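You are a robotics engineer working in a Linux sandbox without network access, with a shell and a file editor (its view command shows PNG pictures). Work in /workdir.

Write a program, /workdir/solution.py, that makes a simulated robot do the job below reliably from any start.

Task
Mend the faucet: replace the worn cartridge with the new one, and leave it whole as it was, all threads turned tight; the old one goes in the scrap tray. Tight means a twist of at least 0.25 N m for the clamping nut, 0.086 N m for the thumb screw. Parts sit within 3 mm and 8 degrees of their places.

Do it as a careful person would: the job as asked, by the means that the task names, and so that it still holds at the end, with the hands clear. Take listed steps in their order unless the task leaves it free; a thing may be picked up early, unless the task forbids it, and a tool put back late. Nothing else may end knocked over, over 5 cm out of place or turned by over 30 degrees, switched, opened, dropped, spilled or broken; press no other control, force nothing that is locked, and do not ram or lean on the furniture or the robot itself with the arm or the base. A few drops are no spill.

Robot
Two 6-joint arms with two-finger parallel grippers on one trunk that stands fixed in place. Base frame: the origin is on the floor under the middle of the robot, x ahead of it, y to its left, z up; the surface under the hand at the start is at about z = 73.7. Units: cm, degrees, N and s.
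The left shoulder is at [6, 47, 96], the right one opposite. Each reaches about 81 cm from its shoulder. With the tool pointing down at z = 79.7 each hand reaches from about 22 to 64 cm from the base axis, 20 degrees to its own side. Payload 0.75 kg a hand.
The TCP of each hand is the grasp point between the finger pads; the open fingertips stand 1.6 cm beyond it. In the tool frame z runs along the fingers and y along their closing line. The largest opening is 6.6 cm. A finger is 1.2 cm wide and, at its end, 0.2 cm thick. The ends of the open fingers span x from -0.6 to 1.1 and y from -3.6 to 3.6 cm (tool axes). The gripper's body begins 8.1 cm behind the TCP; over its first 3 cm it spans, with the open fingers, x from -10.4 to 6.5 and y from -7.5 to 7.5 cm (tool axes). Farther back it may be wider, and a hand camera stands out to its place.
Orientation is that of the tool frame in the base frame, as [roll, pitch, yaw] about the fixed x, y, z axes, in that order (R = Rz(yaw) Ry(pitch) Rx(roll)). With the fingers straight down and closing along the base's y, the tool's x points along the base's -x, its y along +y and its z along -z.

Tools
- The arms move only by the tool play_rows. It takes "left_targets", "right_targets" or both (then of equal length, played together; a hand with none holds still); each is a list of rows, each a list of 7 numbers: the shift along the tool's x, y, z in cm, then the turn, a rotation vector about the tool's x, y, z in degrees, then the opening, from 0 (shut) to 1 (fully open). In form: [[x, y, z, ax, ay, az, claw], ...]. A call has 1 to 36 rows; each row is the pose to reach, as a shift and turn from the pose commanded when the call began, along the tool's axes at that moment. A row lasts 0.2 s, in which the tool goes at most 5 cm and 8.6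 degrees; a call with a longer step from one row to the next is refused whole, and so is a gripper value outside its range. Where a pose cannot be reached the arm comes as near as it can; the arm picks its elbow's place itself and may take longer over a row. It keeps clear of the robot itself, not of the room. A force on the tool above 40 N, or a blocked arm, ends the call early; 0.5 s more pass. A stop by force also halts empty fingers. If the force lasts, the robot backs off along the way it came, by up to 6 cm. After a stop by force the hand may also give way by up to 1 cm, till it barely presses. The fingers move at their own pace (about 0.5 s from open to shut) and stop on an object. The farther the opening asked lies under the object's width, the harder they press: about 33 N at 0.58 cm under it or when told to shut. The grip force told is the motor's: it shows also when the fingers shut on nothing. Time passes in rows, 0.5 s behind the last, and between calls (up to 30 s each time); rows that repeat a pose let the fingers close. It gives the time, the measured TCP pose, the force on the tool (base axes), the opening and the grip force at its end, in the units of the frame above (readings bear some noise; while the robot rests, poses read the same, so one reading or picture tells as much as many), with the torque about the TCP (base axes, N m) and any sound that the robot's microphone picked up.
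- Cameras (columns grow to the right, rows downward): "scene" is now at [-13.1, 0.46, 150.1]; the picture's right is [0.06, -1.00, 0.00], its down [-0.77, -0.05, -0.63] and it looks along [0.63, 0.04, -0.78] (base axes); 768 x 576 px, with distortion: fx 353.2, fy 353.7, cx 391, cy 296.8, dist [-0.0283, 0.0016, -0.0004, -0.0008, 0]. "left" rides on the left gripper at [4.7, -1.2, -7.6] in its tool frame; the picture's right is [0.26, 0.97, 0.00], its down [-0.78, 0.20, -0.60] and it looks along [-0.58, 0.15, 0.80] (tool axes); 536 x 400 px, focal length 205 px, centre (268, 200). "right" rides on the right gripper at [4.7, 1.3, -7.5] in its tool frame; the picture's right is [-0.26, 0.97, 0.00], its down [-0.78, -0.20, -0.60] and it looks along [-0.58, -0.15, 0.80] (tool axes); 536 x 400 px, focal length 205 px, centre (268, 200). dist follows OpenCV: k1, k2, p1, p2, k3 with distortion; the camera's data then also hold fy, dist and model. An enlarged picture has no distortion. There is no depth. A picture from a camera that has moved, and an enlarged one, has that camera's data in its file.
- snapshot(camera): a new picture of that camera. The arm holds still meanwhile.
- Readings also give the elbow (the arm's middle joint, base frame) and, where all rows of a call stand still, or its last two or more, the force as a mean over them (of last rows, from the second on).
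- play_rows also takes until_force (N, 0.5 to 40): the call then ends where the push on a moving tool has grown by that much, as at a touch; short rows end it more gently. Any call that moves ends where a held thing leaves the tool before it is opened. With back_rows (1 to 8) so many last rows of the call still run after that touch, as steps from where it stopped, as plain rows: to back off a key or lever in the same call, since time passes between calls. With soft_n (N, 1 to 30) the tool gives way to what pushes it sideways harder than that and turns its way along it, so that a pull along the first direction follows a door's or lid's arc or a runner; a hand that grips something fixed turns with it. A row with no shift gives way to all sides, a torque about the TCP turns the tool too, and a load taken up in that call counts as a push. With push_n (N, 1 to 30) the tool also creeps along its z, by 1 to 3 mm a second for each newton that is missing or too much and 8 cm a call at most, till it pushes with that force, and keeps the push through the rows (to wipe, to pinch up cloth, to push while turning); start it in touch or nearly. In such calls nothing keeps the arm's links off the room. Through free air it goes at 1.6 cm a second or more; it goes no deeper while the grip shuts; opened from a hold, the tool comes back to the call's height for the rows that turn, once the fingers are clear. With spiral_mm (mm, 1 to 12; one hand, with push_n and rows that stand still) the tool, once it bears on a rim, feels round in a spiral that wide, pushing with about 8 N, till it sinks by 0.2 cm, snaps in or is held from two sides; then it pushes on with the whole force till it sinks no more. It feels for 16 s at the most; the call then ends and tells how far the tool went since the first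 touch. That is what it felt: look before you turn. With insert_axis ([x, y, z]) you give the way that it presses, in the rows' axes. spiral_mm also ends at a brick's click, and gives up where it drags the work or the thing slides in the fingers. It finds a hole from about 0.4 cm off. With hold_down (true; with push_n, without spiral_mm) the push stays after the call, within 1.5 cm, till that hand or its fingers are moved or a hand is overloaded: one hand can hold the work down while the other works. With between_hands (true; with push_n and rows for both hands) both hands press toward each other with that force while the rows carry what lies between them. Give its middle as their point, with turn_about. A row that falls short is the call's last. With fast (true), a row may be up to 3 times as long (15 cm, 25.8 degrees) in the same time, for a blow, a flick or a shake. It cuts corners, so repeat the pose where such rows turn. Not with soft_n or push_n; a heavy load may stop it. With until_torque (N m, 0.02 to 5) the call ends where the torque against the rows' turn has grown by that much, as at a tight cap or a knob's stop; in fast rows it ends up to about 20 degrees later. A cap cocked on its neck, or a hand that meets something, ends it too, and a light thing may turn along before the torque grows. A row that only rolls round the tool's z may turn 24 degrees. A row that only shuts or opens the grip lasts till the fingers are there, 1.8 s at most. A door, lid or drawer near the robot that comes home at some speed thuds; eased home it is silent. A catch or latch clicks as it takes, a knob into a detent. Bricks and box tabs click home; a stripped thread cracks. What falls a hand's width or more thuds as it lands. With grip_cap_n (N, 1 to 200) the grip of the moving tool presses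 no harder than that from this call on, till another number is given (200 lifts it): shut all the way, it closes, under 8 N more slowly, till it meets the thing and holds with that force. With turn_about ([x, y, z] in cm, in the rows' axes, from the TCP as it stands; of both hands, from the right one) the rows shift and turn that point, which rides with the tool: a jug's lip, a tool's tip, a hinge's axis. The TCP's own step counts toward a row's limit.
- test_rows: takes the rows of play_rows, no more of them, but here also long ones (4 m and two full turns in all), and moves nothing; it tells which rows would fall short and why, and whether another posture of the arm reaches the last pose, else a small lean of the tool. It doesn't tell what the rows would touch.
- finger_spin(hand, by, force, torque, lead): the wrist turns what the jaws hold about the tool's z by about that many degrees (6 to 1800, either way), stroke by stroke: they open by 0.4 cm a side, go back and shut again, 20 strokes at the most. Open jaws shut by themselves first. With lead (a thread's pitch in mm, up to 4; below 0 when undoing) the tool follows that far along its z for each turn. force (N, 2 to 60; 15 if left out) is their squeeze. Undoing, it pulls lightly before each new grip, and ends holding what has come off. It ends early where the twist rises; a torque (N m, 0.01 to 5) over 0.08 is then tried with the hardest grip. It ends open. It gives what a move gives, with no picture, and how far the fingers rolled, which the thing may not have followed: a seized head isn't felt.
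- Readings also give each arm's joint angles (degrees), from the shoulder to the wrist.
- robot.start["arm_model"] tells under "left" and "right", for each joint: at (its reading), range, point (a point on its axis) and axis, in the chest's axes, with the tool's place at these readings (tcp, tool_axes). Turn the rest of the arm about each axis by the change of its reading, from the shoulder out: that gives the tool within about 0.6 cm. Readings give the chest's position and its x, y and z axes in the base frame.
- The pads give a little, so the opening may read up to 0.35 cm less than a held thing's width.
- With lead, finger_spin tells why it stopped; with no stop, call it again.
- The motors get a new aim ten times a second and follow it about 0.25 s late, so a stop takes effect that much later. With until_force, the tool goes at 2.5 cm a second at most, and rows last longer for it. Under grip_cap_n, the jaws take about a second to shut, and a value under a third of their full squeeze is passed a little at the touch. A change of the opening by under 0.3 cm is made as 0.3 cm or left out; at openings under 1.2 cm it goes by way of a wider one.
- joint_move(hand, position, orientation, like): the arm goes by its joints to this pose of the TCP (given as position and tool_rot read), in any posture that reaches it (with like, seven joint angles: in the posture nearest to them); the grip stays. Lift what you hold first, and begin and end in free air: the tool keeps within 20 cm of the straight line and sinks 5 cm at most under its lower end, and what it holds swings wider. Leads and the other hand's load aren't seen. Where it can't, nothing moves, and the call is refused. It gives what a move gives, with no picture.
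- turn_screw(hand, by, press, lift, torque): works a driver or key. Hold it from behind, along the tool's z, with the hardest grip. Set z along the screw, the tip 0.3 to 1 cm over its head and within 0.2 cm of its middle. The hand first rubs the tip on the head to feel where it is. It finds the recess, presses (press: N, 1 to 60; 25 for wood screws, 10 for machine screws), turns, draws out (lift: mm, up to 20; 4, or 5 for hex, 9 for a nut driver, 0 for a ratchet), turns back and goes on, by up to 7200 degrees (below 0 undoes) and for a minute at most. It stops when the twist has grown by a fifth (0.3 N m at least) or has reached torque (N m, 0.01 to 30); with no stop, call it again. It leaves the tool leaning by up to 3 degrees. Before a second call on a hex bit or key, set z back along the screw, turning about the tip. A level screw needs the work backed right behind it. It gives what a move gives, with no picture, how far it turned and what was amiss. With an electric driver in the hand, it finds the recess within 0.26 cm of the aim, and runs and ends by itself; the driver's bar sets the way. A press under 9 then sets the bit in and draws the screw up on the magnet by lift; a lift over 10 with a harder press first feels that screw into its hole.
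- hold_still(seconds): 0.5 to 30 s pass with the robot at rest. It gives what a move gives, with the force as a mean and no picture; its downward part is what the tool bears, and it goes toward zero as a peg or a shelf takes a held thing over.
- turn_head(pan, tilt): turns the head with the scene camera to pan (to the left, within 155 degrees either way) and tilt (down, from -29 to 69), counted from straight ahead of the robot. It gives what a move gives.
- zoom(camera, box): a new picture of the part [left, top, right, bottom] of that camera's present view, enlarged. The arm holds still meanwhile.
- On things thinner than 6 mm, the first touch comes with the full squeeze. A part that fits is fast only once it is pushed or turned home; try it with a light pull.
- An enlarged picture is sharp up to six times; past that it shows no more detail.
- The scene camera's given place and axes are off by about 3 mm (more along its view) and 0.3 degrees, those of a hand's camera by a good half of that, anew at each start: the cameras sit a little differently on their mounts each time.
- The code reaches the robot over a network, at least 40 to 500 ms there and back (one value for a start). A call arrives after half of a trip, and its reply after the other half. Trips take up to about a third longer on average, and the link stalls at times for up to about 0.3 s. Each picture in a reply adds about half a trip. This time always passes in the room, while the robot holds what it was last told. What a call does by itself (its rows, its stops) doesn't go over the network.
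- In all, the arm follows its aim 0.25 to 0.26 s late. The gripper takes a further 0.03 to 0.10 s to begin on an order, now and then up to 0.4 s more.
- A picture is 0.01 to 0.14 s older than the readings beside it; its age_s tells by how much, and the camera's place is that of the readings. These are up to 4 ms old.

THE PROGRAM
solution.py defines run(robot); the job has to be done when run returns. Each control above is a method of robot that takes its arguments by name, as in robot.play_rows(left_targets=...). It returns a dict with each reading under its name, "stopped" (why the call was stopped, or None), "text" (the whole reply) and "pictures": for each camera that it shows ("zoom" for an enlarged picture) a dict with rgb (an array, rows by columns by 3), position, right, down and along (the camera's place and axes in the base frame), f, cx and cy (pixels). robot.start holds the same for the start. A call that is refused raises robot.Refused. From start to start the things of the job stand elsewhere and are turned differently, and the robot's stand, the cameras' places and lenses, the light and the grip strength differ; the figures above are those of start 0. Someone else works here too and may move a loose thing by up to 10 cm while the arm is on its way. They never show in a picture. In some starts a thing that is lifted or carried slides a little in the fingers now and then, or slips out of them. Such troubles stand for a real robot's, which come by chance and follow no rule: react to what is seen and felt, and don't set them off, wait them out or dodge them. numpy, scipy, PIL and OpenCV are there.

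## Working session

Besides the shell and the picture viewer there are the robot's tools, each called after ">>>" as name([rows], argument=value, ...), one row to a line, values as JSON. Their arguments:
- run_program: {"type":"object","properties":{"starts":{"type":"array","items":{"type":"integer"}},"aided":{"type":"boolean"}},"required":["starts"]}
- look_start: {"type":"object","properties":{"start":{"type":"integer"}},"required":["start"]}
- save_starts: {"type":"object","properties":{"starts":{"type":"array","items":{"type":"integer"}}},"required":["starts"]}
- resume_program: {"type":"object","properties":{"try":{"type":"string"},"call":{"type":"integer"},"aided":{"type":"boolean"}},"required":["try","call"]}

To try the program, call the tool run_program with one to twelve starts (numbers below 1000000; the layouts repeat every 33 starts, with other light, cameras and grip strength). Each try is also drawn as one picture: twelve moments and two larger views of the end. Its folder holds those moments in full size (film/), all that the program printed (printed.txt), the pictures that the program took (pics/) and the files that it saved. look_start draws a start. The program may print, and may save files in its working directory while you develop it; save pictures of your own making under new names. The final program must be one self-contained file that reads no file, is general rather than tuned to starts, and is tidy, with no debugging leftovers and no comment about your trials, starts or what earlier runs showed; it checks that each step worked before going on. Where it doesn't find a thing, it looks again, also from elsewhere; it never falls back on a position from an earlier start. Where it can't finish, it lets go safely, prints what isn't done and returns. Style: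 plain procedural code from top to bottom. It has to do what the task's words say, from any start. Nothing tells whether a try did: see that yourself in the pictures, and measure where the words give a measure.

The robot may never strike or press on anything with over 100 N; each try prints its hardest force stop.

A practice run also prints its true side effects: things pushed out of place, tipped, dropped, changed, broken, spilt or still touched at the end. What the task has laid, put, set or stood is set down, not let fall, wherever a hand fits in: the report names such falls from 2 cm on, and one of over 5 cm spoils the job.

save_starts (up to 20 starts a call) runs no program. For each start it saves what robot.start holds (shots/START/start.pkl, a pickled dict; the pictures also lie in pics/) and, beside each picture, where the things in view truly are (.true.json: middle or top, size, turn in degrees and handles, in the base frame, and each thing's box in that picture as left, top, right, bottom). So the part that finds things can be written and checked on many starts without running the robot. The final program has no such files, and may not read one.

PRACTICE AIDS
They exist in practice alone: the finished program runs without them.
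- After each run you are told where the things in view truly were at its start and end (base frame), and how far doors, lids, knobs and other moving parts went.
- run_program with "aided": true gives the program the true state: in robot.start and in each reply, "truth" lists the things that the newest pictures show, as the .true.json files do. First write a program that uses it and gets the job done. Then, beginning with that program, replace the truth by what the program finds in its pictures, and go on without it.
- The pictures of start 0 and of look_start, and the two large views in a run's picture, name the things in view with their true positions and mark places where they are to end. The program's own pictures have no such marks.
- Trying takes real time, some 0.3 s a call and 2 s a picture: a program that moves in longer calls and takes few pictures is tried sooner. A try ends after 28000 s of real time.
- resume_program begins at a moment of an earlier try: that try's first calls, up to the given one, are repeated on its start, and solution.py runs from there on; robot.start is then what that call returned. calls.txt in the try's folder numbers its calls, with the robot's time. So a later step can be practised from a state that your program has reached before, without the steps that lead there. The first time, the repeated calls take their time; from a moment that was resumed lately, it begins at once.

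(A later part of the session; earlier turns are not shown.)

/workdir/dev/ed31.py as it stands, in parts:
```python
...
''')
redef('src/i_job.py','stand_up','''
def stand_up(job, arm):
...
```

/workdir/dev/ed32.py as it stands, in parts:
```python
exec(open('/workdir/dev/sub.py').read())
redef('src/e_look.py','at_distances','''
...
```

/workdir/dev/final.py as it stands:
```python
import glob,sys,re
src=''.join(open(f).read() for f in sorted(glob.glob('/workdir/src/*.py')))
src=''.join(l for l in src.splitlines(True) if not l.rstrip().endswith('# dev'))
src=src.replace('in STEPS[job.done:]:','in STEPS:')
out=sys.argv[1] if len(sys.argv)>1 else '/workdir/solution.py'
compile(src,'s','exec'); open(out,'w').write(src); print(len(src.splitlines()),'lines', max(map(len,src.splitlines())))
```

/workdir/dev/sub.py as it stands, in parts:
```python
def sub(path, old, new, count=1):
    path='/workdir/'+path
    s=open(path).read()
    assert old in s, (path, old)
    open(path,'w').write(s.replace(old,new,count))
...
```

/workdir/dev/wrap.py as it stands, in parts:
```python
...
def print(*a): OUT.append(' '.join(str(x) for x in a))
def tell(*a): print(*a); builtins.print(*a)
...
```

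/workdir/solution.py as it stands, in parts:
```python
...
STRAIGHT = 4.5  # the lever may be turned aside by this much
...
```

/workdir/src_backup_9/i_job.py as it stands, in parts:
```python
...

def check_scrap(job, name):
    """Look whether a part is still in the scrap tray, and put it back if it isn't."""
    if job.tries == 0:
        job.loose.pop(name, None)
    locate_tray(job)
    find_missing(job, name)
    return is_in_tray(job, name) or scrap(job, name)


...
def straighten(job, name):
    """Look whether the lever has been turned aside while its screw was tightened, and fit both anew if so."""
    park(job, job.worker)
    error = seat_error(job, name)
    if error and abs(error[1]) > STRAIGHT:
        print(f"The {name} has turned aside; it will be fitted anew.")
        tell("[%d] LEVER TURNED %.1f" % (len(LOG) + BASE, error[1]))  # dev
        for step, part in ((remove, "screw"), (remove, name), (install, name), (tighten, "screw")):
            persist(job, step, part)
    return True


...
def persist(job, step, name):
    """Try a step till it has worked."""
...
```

View /workdir/tmp/m355.png

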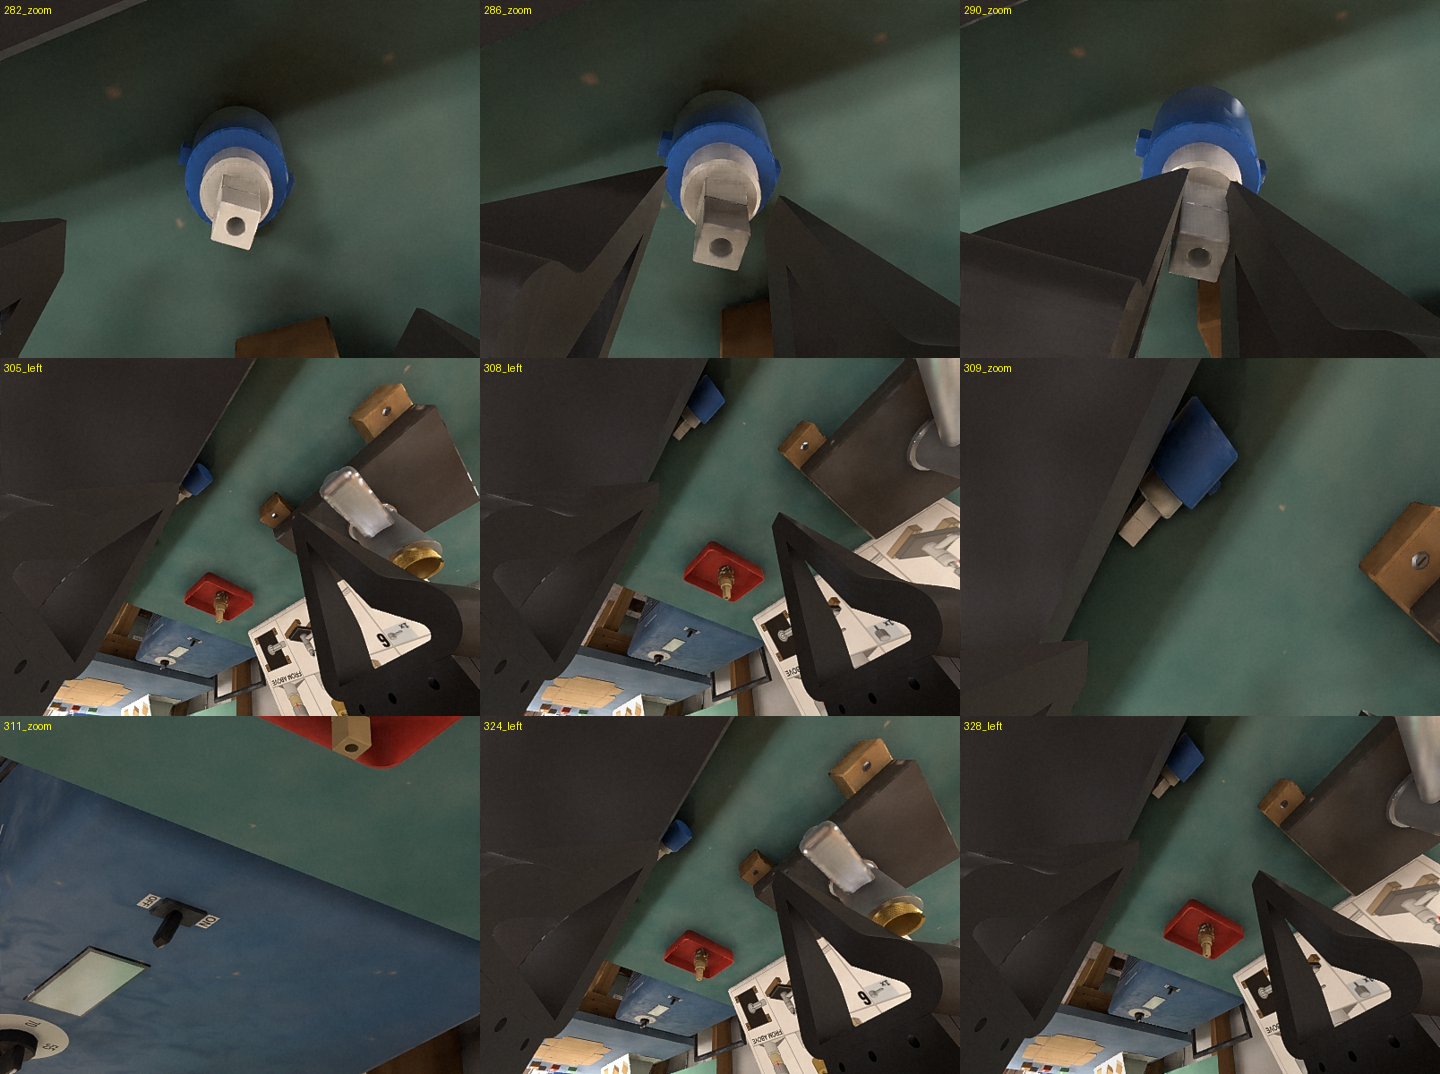

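```bash
cd /workdir && python3 - <<'E'
exec(open('/workdir/dev/sub.py').read())
sub('src/i_job.py','''    if error and abs(error[1]) > STRAIGHT:
        print(f"The {name} has turned aside; it will be fitted anew.")
        tell("[%d] LEVER TURNED %.1f" % (len(LOG) + BASE, error[1]))  # dev
        for step, part in ((remove, "screw"), (remove, name), (install, name), (tighten, "screw")):
            persist(job, step, part)
    return True
''','''    if error is None or abs(error[1]) < STRAIGHT * (1.5 if job.tries else 1):
        return True
    print(f"The {name} has turned aside; it will be fitted anew.")
    tell("[%d] LEVER TURNED %.1f" % (len(LOG) + BASE, error[1]))  # dev
    for step, part in ((remove, "screw"), (remove, name), (install, name), (tighten, "screw")):
        persist(job, step, part)
    return False
''')
s=open('src/i_job.py').read().replace('check_scrap','recheck'); open('src/i_job.py','w').write(s)
E
python3 dev/final.py && cp solution.py tmp/final_v4.py && python3 - <<'E'
import ast,builtins,re
s=open('/workdir/solution.py').read(); t=ast.parse(s)
top=set()
for n in t.body:
    if isinstance(n,(ast.FunctionDef,ast.ClassDef)): top.add(n.name)
    elif isinstance(n,ast.Assign): top|={x.id for g in n.targets for x in ast.walk(g) if isinstance(x,ast.Name)}
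    elif isinstance(n,(ast.Import,ast.ImportFrom)): top|={a.asname or a.name for a in n.names}
used={x.id for x in ast.walk(t) if isinstance(x,ast.Name) and isinstance(x.ctx,ast.Load)}
print('unused',top-used)
for f in t.body:
    loc={x.id for x in ast.walk(f) if isinstance(x,ast.Name) and not isinstance(x.ctx,ast.Load)}|{x.arg for x in ast.walk(f) if isinstance(x,ast.arg)}|{x.name for x in ast.walk(f) if isinstance(x,(ast.FunctionDef,ast.ExceptHandler))}
    bad={x.id for x in ast.walk(f) if isinstance(x,ast.Name)}-loc-top-set(dir(builtins))
    if bad: print('undefined',getattr(f,'name',''),bad)
E
sed -n 1,32p solution.py; grep -n "#" solution.py | cut -c1-170
```

```text
1701 lines 159
unused {'run'}
import itertools
from functools import lru_cache
from types import SimpleNamespace

import cv2
import numpy as np
from scipy import ndimage
from scipy.optimize import least_squares
from scipy.spatial import ConvexHull, KDTree
from scipy.spatial.transform import Rotation

UP = np.array([0.0, 0.0, 1.0])


class Mishap(Exception):
    """A step went wrong in a way that another try may mend."""


class Stuck(Exception):
    """The job can't go on."""


# ---------------------------------------------------------------- geometry (cm, degrees; a pose is a 4 x 4 matrix)

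def turn(vector):
    return cv2.Rodrigues(np.radians(np.asarray(vector, float)))[0]


def turn_of(matrix):
    return Rotation.from_matrix(matrix[:3, :3]).as_rotvec(degrees=True)


23:# ---------------------------------------------------------------- geometry (cm, degrees; a pose is a 4 x 4 matrix)
81:# ---------------------------------------------------------------- shapes: convex solids with the edges that a camera sees
122:# ---------------------------------------------------------------- the things of the job
123:# Each frame has z up along the thing's axis. The spout and the handle point along -x, the cartridge's two lugs along y.
150:RESTS = {"worn cartridge": [(0, 0), *LYING], "new cartridge": [(0, 0), *LYING],  # ways to rest: tipped about y, rolled about the axis
157:PLINTH = [box((8, 18.2), (-60, 60), (80, 84), 0.3)]  # the robot's own, in the base frame
181:# ---------------------------------------------------------------- fitting shapes to pictures
343:# ---------------------------------------------------------------- the arms
344:# arm.aim is the commanded pose and arm.angles are the joints as read. arm.errors tell how the arm truly differs:
345:# six joint offsets, a shift of its foot, and a shift and turn of its camera. All other poses are true ones.
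349:STIFFNESS = np.array([75.0, 460, 400, 18, 65, 18])  # N cm per degree
350:USUAL_LAG = np.array([[-0.15, -1.7, -0.85, -0.15, -0.2, -0.25], [0.15, -0.3, -0.05, 0.15, 0.15, 0.2]])  # of each joint, either way
518:# ---------------------------------------------------------------- looking with a hand's camera
642:# ---------------------------------------------------------------- finding things on the table
887:# ---------------------------------------------------------------- choosing grips and ways
890:TIP = {"worn cartridge": 4.85, "new cartridge": 4.85, "nut": 0.55, "dome": 0.7, "lever": 0.45, "screw": 0.4}  # fingertips over the foot
1167:# ---------------------------------------------------------------- handling the parts
1169:ENTRY = {"new cartridge": 1.96, "nut": 2.1, "dome": 2.8, "lever": 1.95, "screw": 1.2}  # over its seat, a part meets a narrow fit
1170:CAUGHT = {"worn cartridge": 1.3, "new cartridge": 1.3, "nut": 0.75, "dome": 0.8, "lever": 0.7, "screw": 0.6}  # under this height it has entered that fit
1171:SEATED = {"new cartridge": 0.55, "nut": 0.8, "dome": 0.35, "lever": 0.38, "screw": 0.6}  # and under this it is in place
1172:STRAIGHT = 4.5  # the lever may be turned aside by this much
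1175:STANDS_UP = {"worn cartridge": 20, "new cartridge": 20, "nut": 40, "dome": 30, "lever": 40, "screw": 0}  # let go at less tilt, it stands
1178:TIGHT = {"nut": 0.25, "screw": 0.086}  # N m
1179:WRIST_FRICTION = 0.1  # N m; up to this much of a felt twist may be the joints' own
1180:FEELING_LEAN = 15  # when the hand leans more, the joints' friction blurs the twist that it feels, and the slipping grip has to set it
1490:# ---------------------------------------------------------------- the steps of the job; each tells whether it is done
```

>>> run_program(starts=[726,727,728,729,730,731,732,733,734,735,736])

```text
start 726: the program ran to its end; ended at 971 s after 609 calls; force stops 0; side effects: none; picture: runs/080_start726/film.png
truly, at the start (base frame, cm): new cartridge middle [29.0, 1.3, 76.7], turned -55.0 degrees; faucet lever middle [40.0, 8.9, 92.2], turned -96.0 degrees; dome shroud middle [43.3, 8.5, 88.6], turned -96.0 degrees; thumb screw middle [43.3, 8.5, 93.1], turned -96.0 degrees; scrap top [38.0, -15.9, 73.8], turned 138.0 degrees; drilled block middle [30.5, 30.0, 74.5], turned -96.0 degrees; scrap tray middle [38.0, -15.9, 74.8], turned 138.0 degrees; leaflet middle [62.8, -9.6, 86.7], turned -107.0 degrees
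truly, at the end (base frame, cm): faucet lever middle [40.0, 8.9, 92.2], turned -96.0 degrees; dome shroud middle [43.3, 8.5, 88.6], turned -95.0 degrees; thumb screw middle [43.3, 8.5, 93.1], turned -55.0 degrees; worn cartridge middle [38.4, -16.0, 77.1], turned -151.0 degrees; scrap top [38.0, -15.9, 73.8], turned 138.0 degrees; drilled block middle [30.5, 30.0, 74.5], turned -96.0 degrees; dehumidifier switch middle [44.3, -52.9, 72.6], turned to -0.0 degrees (shut 0.0, open 50.0)
truly, parts that move: dehumidifier switch turns from 0 (shut) to 50 (open) degrees: -0 at the start, -0 to -0 on the way, -0 at the end
The faucet is mended, and the worn cartridge is in the scrap tray.

start 727: the program ran to its end; ended at 877 s after 519 calls; force stops 0; side effects: none; picture: runs/080_start727/film.png
truly, at the start (base frame, cm): new cartridge middle [30.9, -7.0, 78.2], turned 45.0 degrees; faucet lever middle [35.3, 15.8, 93.7], turned -90.0 degrees; dome shroud middle [38.6, 15.8, 90.1], turned -90.0 degrees; thumb screw middle [38.6, 15.8, 94.7], turned -90.0 degrees; scrap top [36.5, -16.2, 75.3], turned 0.0 degrees; scrap tray middle [36.5, -16.2, 76.3], turned 0.0 degrees; drilled block middle [23.8, 35.9, 76.0], turned -90.0 degrees; leaflet middle [62.1, 6.1, 88.2], turned -93.0 degrees
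truly, at the end (base frame, cm): faucet lever middle [35.3, 15.8, 93.7], turned -90.0 degrees; dome shroud middle [38.6, 15.8, 90.1], turned -87.0 degrees; thumb screw middle [38.6, 15.8, 94.7], turned 175.0 degrees; worn cartridge middle [37.7, -16.2, 78.6], turned -149.0 degrees; scrap top [36.5, -16.2, 75.3], turned 0.0 degrees; drilled block middle [23.8, 35.9, 76.0], turned -90.0 degrees; dehumidifier switch middle [45.7, -45.2, 74.2], turned to -0.0 degrees (shut 0.0, open 50.0)
truly, parts that move: dehumidifier switch turns from 0 (shut) to 50 (open) degrees: -0 at the start, -0 to -0 on the way, -0 at the end
The faucet is mended, and the worn cartridge is in the scrap tray.

start 728: the program ran to its end; ended at 1867 s after 1109 calls; force stops 0; side effects: none; picture: runs/080_start728/film.png
truly, at the start (base frame, cm): new cartridge middle [38.2, -10.9, 76.5], turned -103.0 degrees; faucet lever middle [41.9, 2.9, 92.0], turned -92.0 degrees; dome shroud middle [45.2, 2.8, 88.4], turned -92.0 degrees; thumb screw middle [45.2, 2.8, 93.0], turned -92.0 degrees; scrap top [50.1, -15.5, 73.6], turned 33.0 degrees; drilled block middle [30.9, 23.3, 74.3], turned -92.0 degrees; scrap tray middle [50.1, -15.5, 74.6], turned 33.0 degrees
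truly, at the end (base frame, cm): faucet lever middle [41.9, 3.1, 92.0], turned -95.0 degrees; dome shroud middle [45.2, 2.8, 88.4], turned -90.0 degrees; thumb screw middle [45.2, 2.8, 93.0], turned -98.0 degrees; worn cartridge middle [49.8, -15.6, 76.9], turned -149.0 degrees; scrap top [50.1, -15.5, 73.6], turned 33.0 degrees; drilled block middle [30.9, 23.3, 74.3], turned -92.0 degrees; dehumidifier switch middle [50.4, -58.4, 72.5], turned to -0.0 degrees (shut 0.0, open 50.0)
truly, parts that move: dehumidifier switch turns from 0 (shut) to 50 (open) degrees: -0 at the start, -0 to -0 on the way, -0 at the end
The lever has turned aside; it will be fitted anew.
The faucet is mended, and the worn cartridge is in the scrap tray.

start 729: the program ran to its end; ended at 1213 s after 642 calls; force stops 0; side effects: none; picture: runs/080_start729/film.png
truly, at the start (base frame, cm): new cartridge middle [27.0, -1.5, 76.5], turned 69.0 degrees; faucet lever middle [36.6, 14.0, 92.0], turned -47.0 degrees; dome shroud middle [39.1, 16.3, 88.4], turned -47.0 degrees; thumb screw middle [39.1, 16.3, 93.0], turned -47.0 degrees; scrap top [59.3, -8.6, 73.6], turned 43.0 degrees
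truly, at the end (base frame, cm): faucet lever middle [36.6, 14.0, 92.0], turned -48.0 degrees; dome shroud middle [39.1, 16.3, 88.4], turned -47.0 degrees; thumb screw middle [39.1, 16.3, 93.0], turned -164.0 degrees; worn cartridge middle [58.1, -9.8, 76.9], turned 45.0 degrees; scrap top [59.3, -8.6, 73.6], turned 43.0 degrees
truly, parts that move: dehumidifier switch turns from 0 (shut) to 50 (open) degrees: -0 at the start, -0 to -0 on the way, -0 at the end
The faucet is mended, and the worn cartridge is in the scrap tray.

start 730: the program ran to its end; ended at 1521 s after 884 calls; force stops 0; side effects: none; picture: runs/080_start730/film.png
truly, at the start (base frame, cm): new cartridge middle [43.4, -14.9, 77.5], turned -100.0 degrees; faucet lever middle [43.8, 0.0, 92.9], turned -126.0 degrees; dome shroud middle [46.5, -2.0, 89.4], turned -126.0 degrees; thumb screw middle [46.5, -2.0, 93.9], turned -126.0 degrees; scrap top [28.3, -23.1, 74.6], turned -146.0 degrees; scrap tray middle [28.3, -23.1, 75.6], turned -146.0 degrees; drilled block middle [46.2, 23.0, 75.3], turned -126.0 degrees; leaflet middle [57.1, -21.5, 87.5], turned -125.0 degrees
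truly, at the end (base frame, cm): new cartridge middle [46.5, -1.9, 90.1], turned -127.0 degrees; faucet lever middle [43.7, 0.0, 92.9], turned -127.0 degrees; dome shroud middle [46.5, -2.0, 89.4], turned -129.0 degrees; thumb screw middle [46.5, -2.0, 93.9], turned 19.0 degrees; worn cartridge middle [29.6, -23.1, 77.9], turned -118.0 degrees; scrap top [28.3, -23.1, 74.6], turned -146.0 degrees; scrap tray middle [28.3, -23.1, 75.6], turned -146.0 degrees
Trying again: something holds the hand up
The faucet is mended, and the worn cartridge is in the scrap tray.

start 731: the program ran to its end; ended at 970 s after 614 calls; force stops 0; side effects: none; picture: runs/080_start731/film.png
truly, at the start (base frame, cm): new cartridge middle [42.1, -5.9, 78.0], turned 66.0 degrees; faucet lever middle [41.8, 14.7, 93.4], turned -80.0 degrees; dome shroud middle [45.0, 15.3, 89.8], turned -80.0 degrees; thumb screw middle [45.0, 15.3, 94.4], turned -80.0 degrees; scrap top [48.8, -16.5, 75.1], turned 10.0 degrees; drilled block middle [26.7, 32.3, 75.8], turned -80.0 degrees; scrap tray middle [48.8, -16.5, 76.1], turned 10.0 degrees
truly, at the end (base frame, cm): faucet lever middle [41.7, 14.8, 93.4], turned -81.0 degrees; dome shroud middle [45.0, 15.3, 89.8], turned -77.0 degrees; thumb screw middle [45.0, 15.3, 94.4], turned 129.0 degrees; worn cartridge middle [49.8, -16.1, 78.4], turned -76.0 degrees; scrap top [48.8, -16.5, 75.1], turned 10.0 degrees; drilled block middle [26.7, 32.3, 75.8], turned -80.0 degrees
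truly, parts that move: dehumidifier switch turns from 0 (shut) to 50 (open) degrees: -0 at the start, -0 to -0 on the way, -0 at the end
The faucet is mended, and the worn cartridge is in the scrap tray.

start 732: the program ran to its end; ended at 1068 s after 581 calls; force stops 0; side effects: none; picture: runs/080_start732/film.png
truly, at the start (base frame, cm): new cartridge middle [40.0, -0.8, 76.3], turned 153.0 degrees; faucet lever middle [43.0, 11.1, 91.8], turned -104.0 degrees; dome shroud middle [46.2, 10.2, 88.2], turned -104.0 degrees; thumb screw middle [46.2, 10.2, 92.7], turned -104.0 degrees; scrap top [33.8, -13.8, 73.4], turned -52.0 degrees; scrap tray middle [33.8, -13.8, 74.4], turned -52.0 degrees; drilled block middle [36.7, 33.3, 74.1], turned -104.0 degrees
truly, at the end (base frame, cm): faucet lever middle [43.0, 11.1, 91.8], turned -105.0 degrees; dome shroud middle [46.2, 10.2, 88.2], turned -104.0 degrees; thumb screw middle [46.2, 10.2, 92.7], turned 133.0 degrees; worn cartridge middle [33.7, -13.7, 76.7], turned -164.0 degrees; scrap top [33.8, -13.8, 73.4], turned -52.0 degrees; dehumidifier switch middle [38.3, -50.7, 72.2], turned to -0.0 degrees (shut 0.0, open 50.0); drilled block middle [36.7, 33.3, 74.1], turned -104.0 degrees
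truly, parts that move: dehumidifier switch turns from 0 (shut) to 50 (open) degrees: -0 at the start, -0 to -0 on the way, -0 at the end
The faucet is mended, and the worn cartridge is in the scrap tray.

start 733: the program ran to its end; ended at 939 s after 564 calls; force stops 0; side effects: none; picture: runs/080_start733/film.png
truly, at the start (base frame, cm): new cartridge middle [34.1, 4.7, 77.1], turned 155.0 degrees; faucet lever middle [34.9, 18.9, 92.5], turned -87.0 degrees; dome shroud middle [38.2, 19.1, 88.9], turned -87.0 degrees; thumb screw middle [38.2, 19.1, 93.5], turned -87.0 degrees; scrap top [37.8, -13.0, 74.2], turned 3.0 degrees; dehumidifier switch middle [48.7, -41.5, 73.0], turned to -0.0 degrees (shut 0.0, open 50.0); humidity dial middle [50.4, -64.4, 72.8], turned to 0.0 degrees (shut 0.0, open 180.0); drilled block middle [22.3, 38.3, 74.9], turned -87.0 degrees; scrap tray middle [37.8, -13.0, 75.2], turned 3.0 degrees
truly, at the end (base frame, cm): faucet lever middle [34.9, 18.9, 92.5], turned -87.0 degrees; dome shroud middle [38.2, 19.1, 88.9], turned -79.0 degrees; thumb screw middle [38.2, 19.1, 93.5], turned -63.0 degrees; worn cartridge middle [37.8, -13.5, 77.5], turned -149.0 degrees; scrap top [37.8, -13.0, 74.2], turned 3.0 degrees; drilled block middle [22.3, 38.3, 74.9], turned -87.0 degrees
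truly, parts that move: dehumidifier switch turns from 0 (shut) to 50 (open) degrees: -0 at the start, -0 to -0 on the way, -0 at the end; humidity dial turns from 0 (shut) to 180 (open) degrees: 0 at the start, 0 to 0 on the way, 0 at the end
The faucet is mended, and the worn cartridge is in the scrap tray.

start 734: the program ran to its end; ended at 1047 s after 573 calls; force stops 0; side effects: none; picture: runs/080_start734/film.png
truly, at the start (base frame, cm): new cartridge middle [46.6, -4.0, 77.4], turned -115.0 degrees; faucet lever middle [38.4, 14.8, 92.9], turned -95.0 degrees; dome shroud middle [41.7, 14.5, 89.3], turned -95.0 degrees; thumb screw middle [41.7, 14.5, 93.9], turned -95.0 degrees; scrap top [36.7, -17.2, 74.5], turned -5.0 degrees; scrap tray middle [36.7, -17.2, 75.5], turned -5.0 degrees; drilled block middle [28.6, 35.8, 75.2], turned -95.0 degrees; leaflet middle [63.2, -9.5, 87.4], turned -97.0 degrees
truly, at the end (base frame, cm): faucet lever middle [38.3, 14.9, 92.9], turned -99.0 degrees; dome shroud middle [41.7, 14.5, 89.3], turned -95.0 degrees; thumb screw middle [41.7, 14.5, 93.9], turned 164.0 degrees; worn cartridge middle [37.5, -17.4, 77.8], turned -150.0 degrees; scrap top [36.7, -17.2, 74.5], turned -5.0 degrees; drilled block middle [28.6, 35.8, 75.2], turned -95.0 degrees; dehumidifier switch middle [43.3, -47.0, 73.4], turned to -0.0 degrees (shut 0.0, open 50.0)
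truly, parts that move: dehumidifier switch turns from 0 (shut) to 50 (open) degrees: -0 at the start, -0 to -0 on the way, -0 at the end; humidity dial turns from 0 (shut) to 180 (open) degrees: 0 at the start, 0 to 0 on the way, 0 at the end
Trying again: the screw is no longer where it was
The faucet is mended, and the worn cartridge is in the scrap tray.

start 735: the program ran to its end; ended at 1203 s after 646 calls; force stops 0; side effects: none; picture: runs/080_start735/film.png
truly, at the start (base frame, cm): new cartridge middle [41.6, 0.9, 78.0], turned -126.0 degrees; faucet lever middle [38.1, 15.0, 93.4], turned -87.0 degrees; dome shroud middle [41.4, 15.1, 89.8], turned -87.0 degrees; thumb screw middle [41.4, 15.1, 94.4], turned -87.0 degrees; scrap top [41.0, -16.9, 75.1], turned 3.0 degrees; drilled block middle [25.5, 34.4, 75.8], turned -87.0 degrees; scrap tray middle [41.0, -16.9, 76.1], turned 3.0 degrees
truly, at the end (base frame, cm): faucet lever middle [38.1, 15.0, 93.4], turned -88.0 degrees; dome shroud middle [41.4, 15.1, 89.8], turned -82.0 degrees; thumb screw middle [41.4, 15.1, 94.4], turned 153.0 degrees; worn cartridge middle [41.5, -16.8, 78.4], turned 180.0 degrees; scrap top [41.0, -16.9, 75.1], turned 3.0 degrees; drilled block middle [25.5, 34.4, 75.8], turned -87.0 degrees; dehumidifier switch middle [51.9, -45.4, 73.9], turned to -0.0 degrees (shut 0.0, open 50.0)
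truly, parts that move: dehumidifier switch turns from 0 (shut) to 50 (open) degrees: -0 at the start, -0 to -0 on the way, -0 at the end
Trying again: the nut is no longer where it was
The faucet is mended, and the worn cartridge is in the scrap tray.

start 736: the program ran to its end; ended at 1508 s after 677 calls; force stops 0; side effects: none; picture: runs/080_start736/film.png
truly, at the start (base frame, cm): new cartridge middle [32.3, -13.7, 78.1], turned -71.0 degrees; faucet lever middle [39.3, 5.2, 93.6], turned -102.0 degrees; dome shroud middle [42.5, 4.5, 90.0], turned -102.0 degrees; thumb screw middle [42.5, 4.5, 94.6], turned -102.0 degrees; scrap top [34.0, -26.4, 75.2], turned -12.0 degrees; scrap tray middle [34.0, -26.4, 76.2], turned -12.0 degrees; leaflet middle [59.5, -15.4, 88.1], turned -101.0 degrees
truly, at the end (base frame, cm): faucet lever middle [39.3, 5.3, 93.6], turned -104.0 degrees; dome shroud middle [42.5, 4.5, 90.0], turned -99.0 degrees; thumb screw middle [42.5, 4.5, 94.6], turned 7.0 degrees; worn cartridge middle [34.1, -26.1, 78.5], turned -118.0 degrees; scrap top [34.0, -26.4, 75.2], turned -12.0 degrees; dehumidifier switch middle [37.3, -56.8, 74.1], turned to -0.0 degrees (shut 0.0, open 50.0); drilled block middle [31.9, 27.1, 75.9], turned -102.0 degrees; scrap tray middle [34.0, -26.4, 76.2], turned -12.0 degrees
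truly, parts that move: dehumidifier switch turns from 0 (shut) to 50 (open) degrees: -0 at the start, -0 to -0 on the way, -0 at the end
The faucet is mended, and the worn cartridge is in the scrap tray.
```

```bash
cd /workdir && cmp solution.py tmp/final_v4.py && echo same && wc -l solution.py && python3 -c "import ast;ast.parse(open('solution.py').read());print('parses')" && grep -nE "open\(|truth|pickle|imwrite|\.save\(" solution.py | head
```

```text
same
1701 solution.py
parses
```

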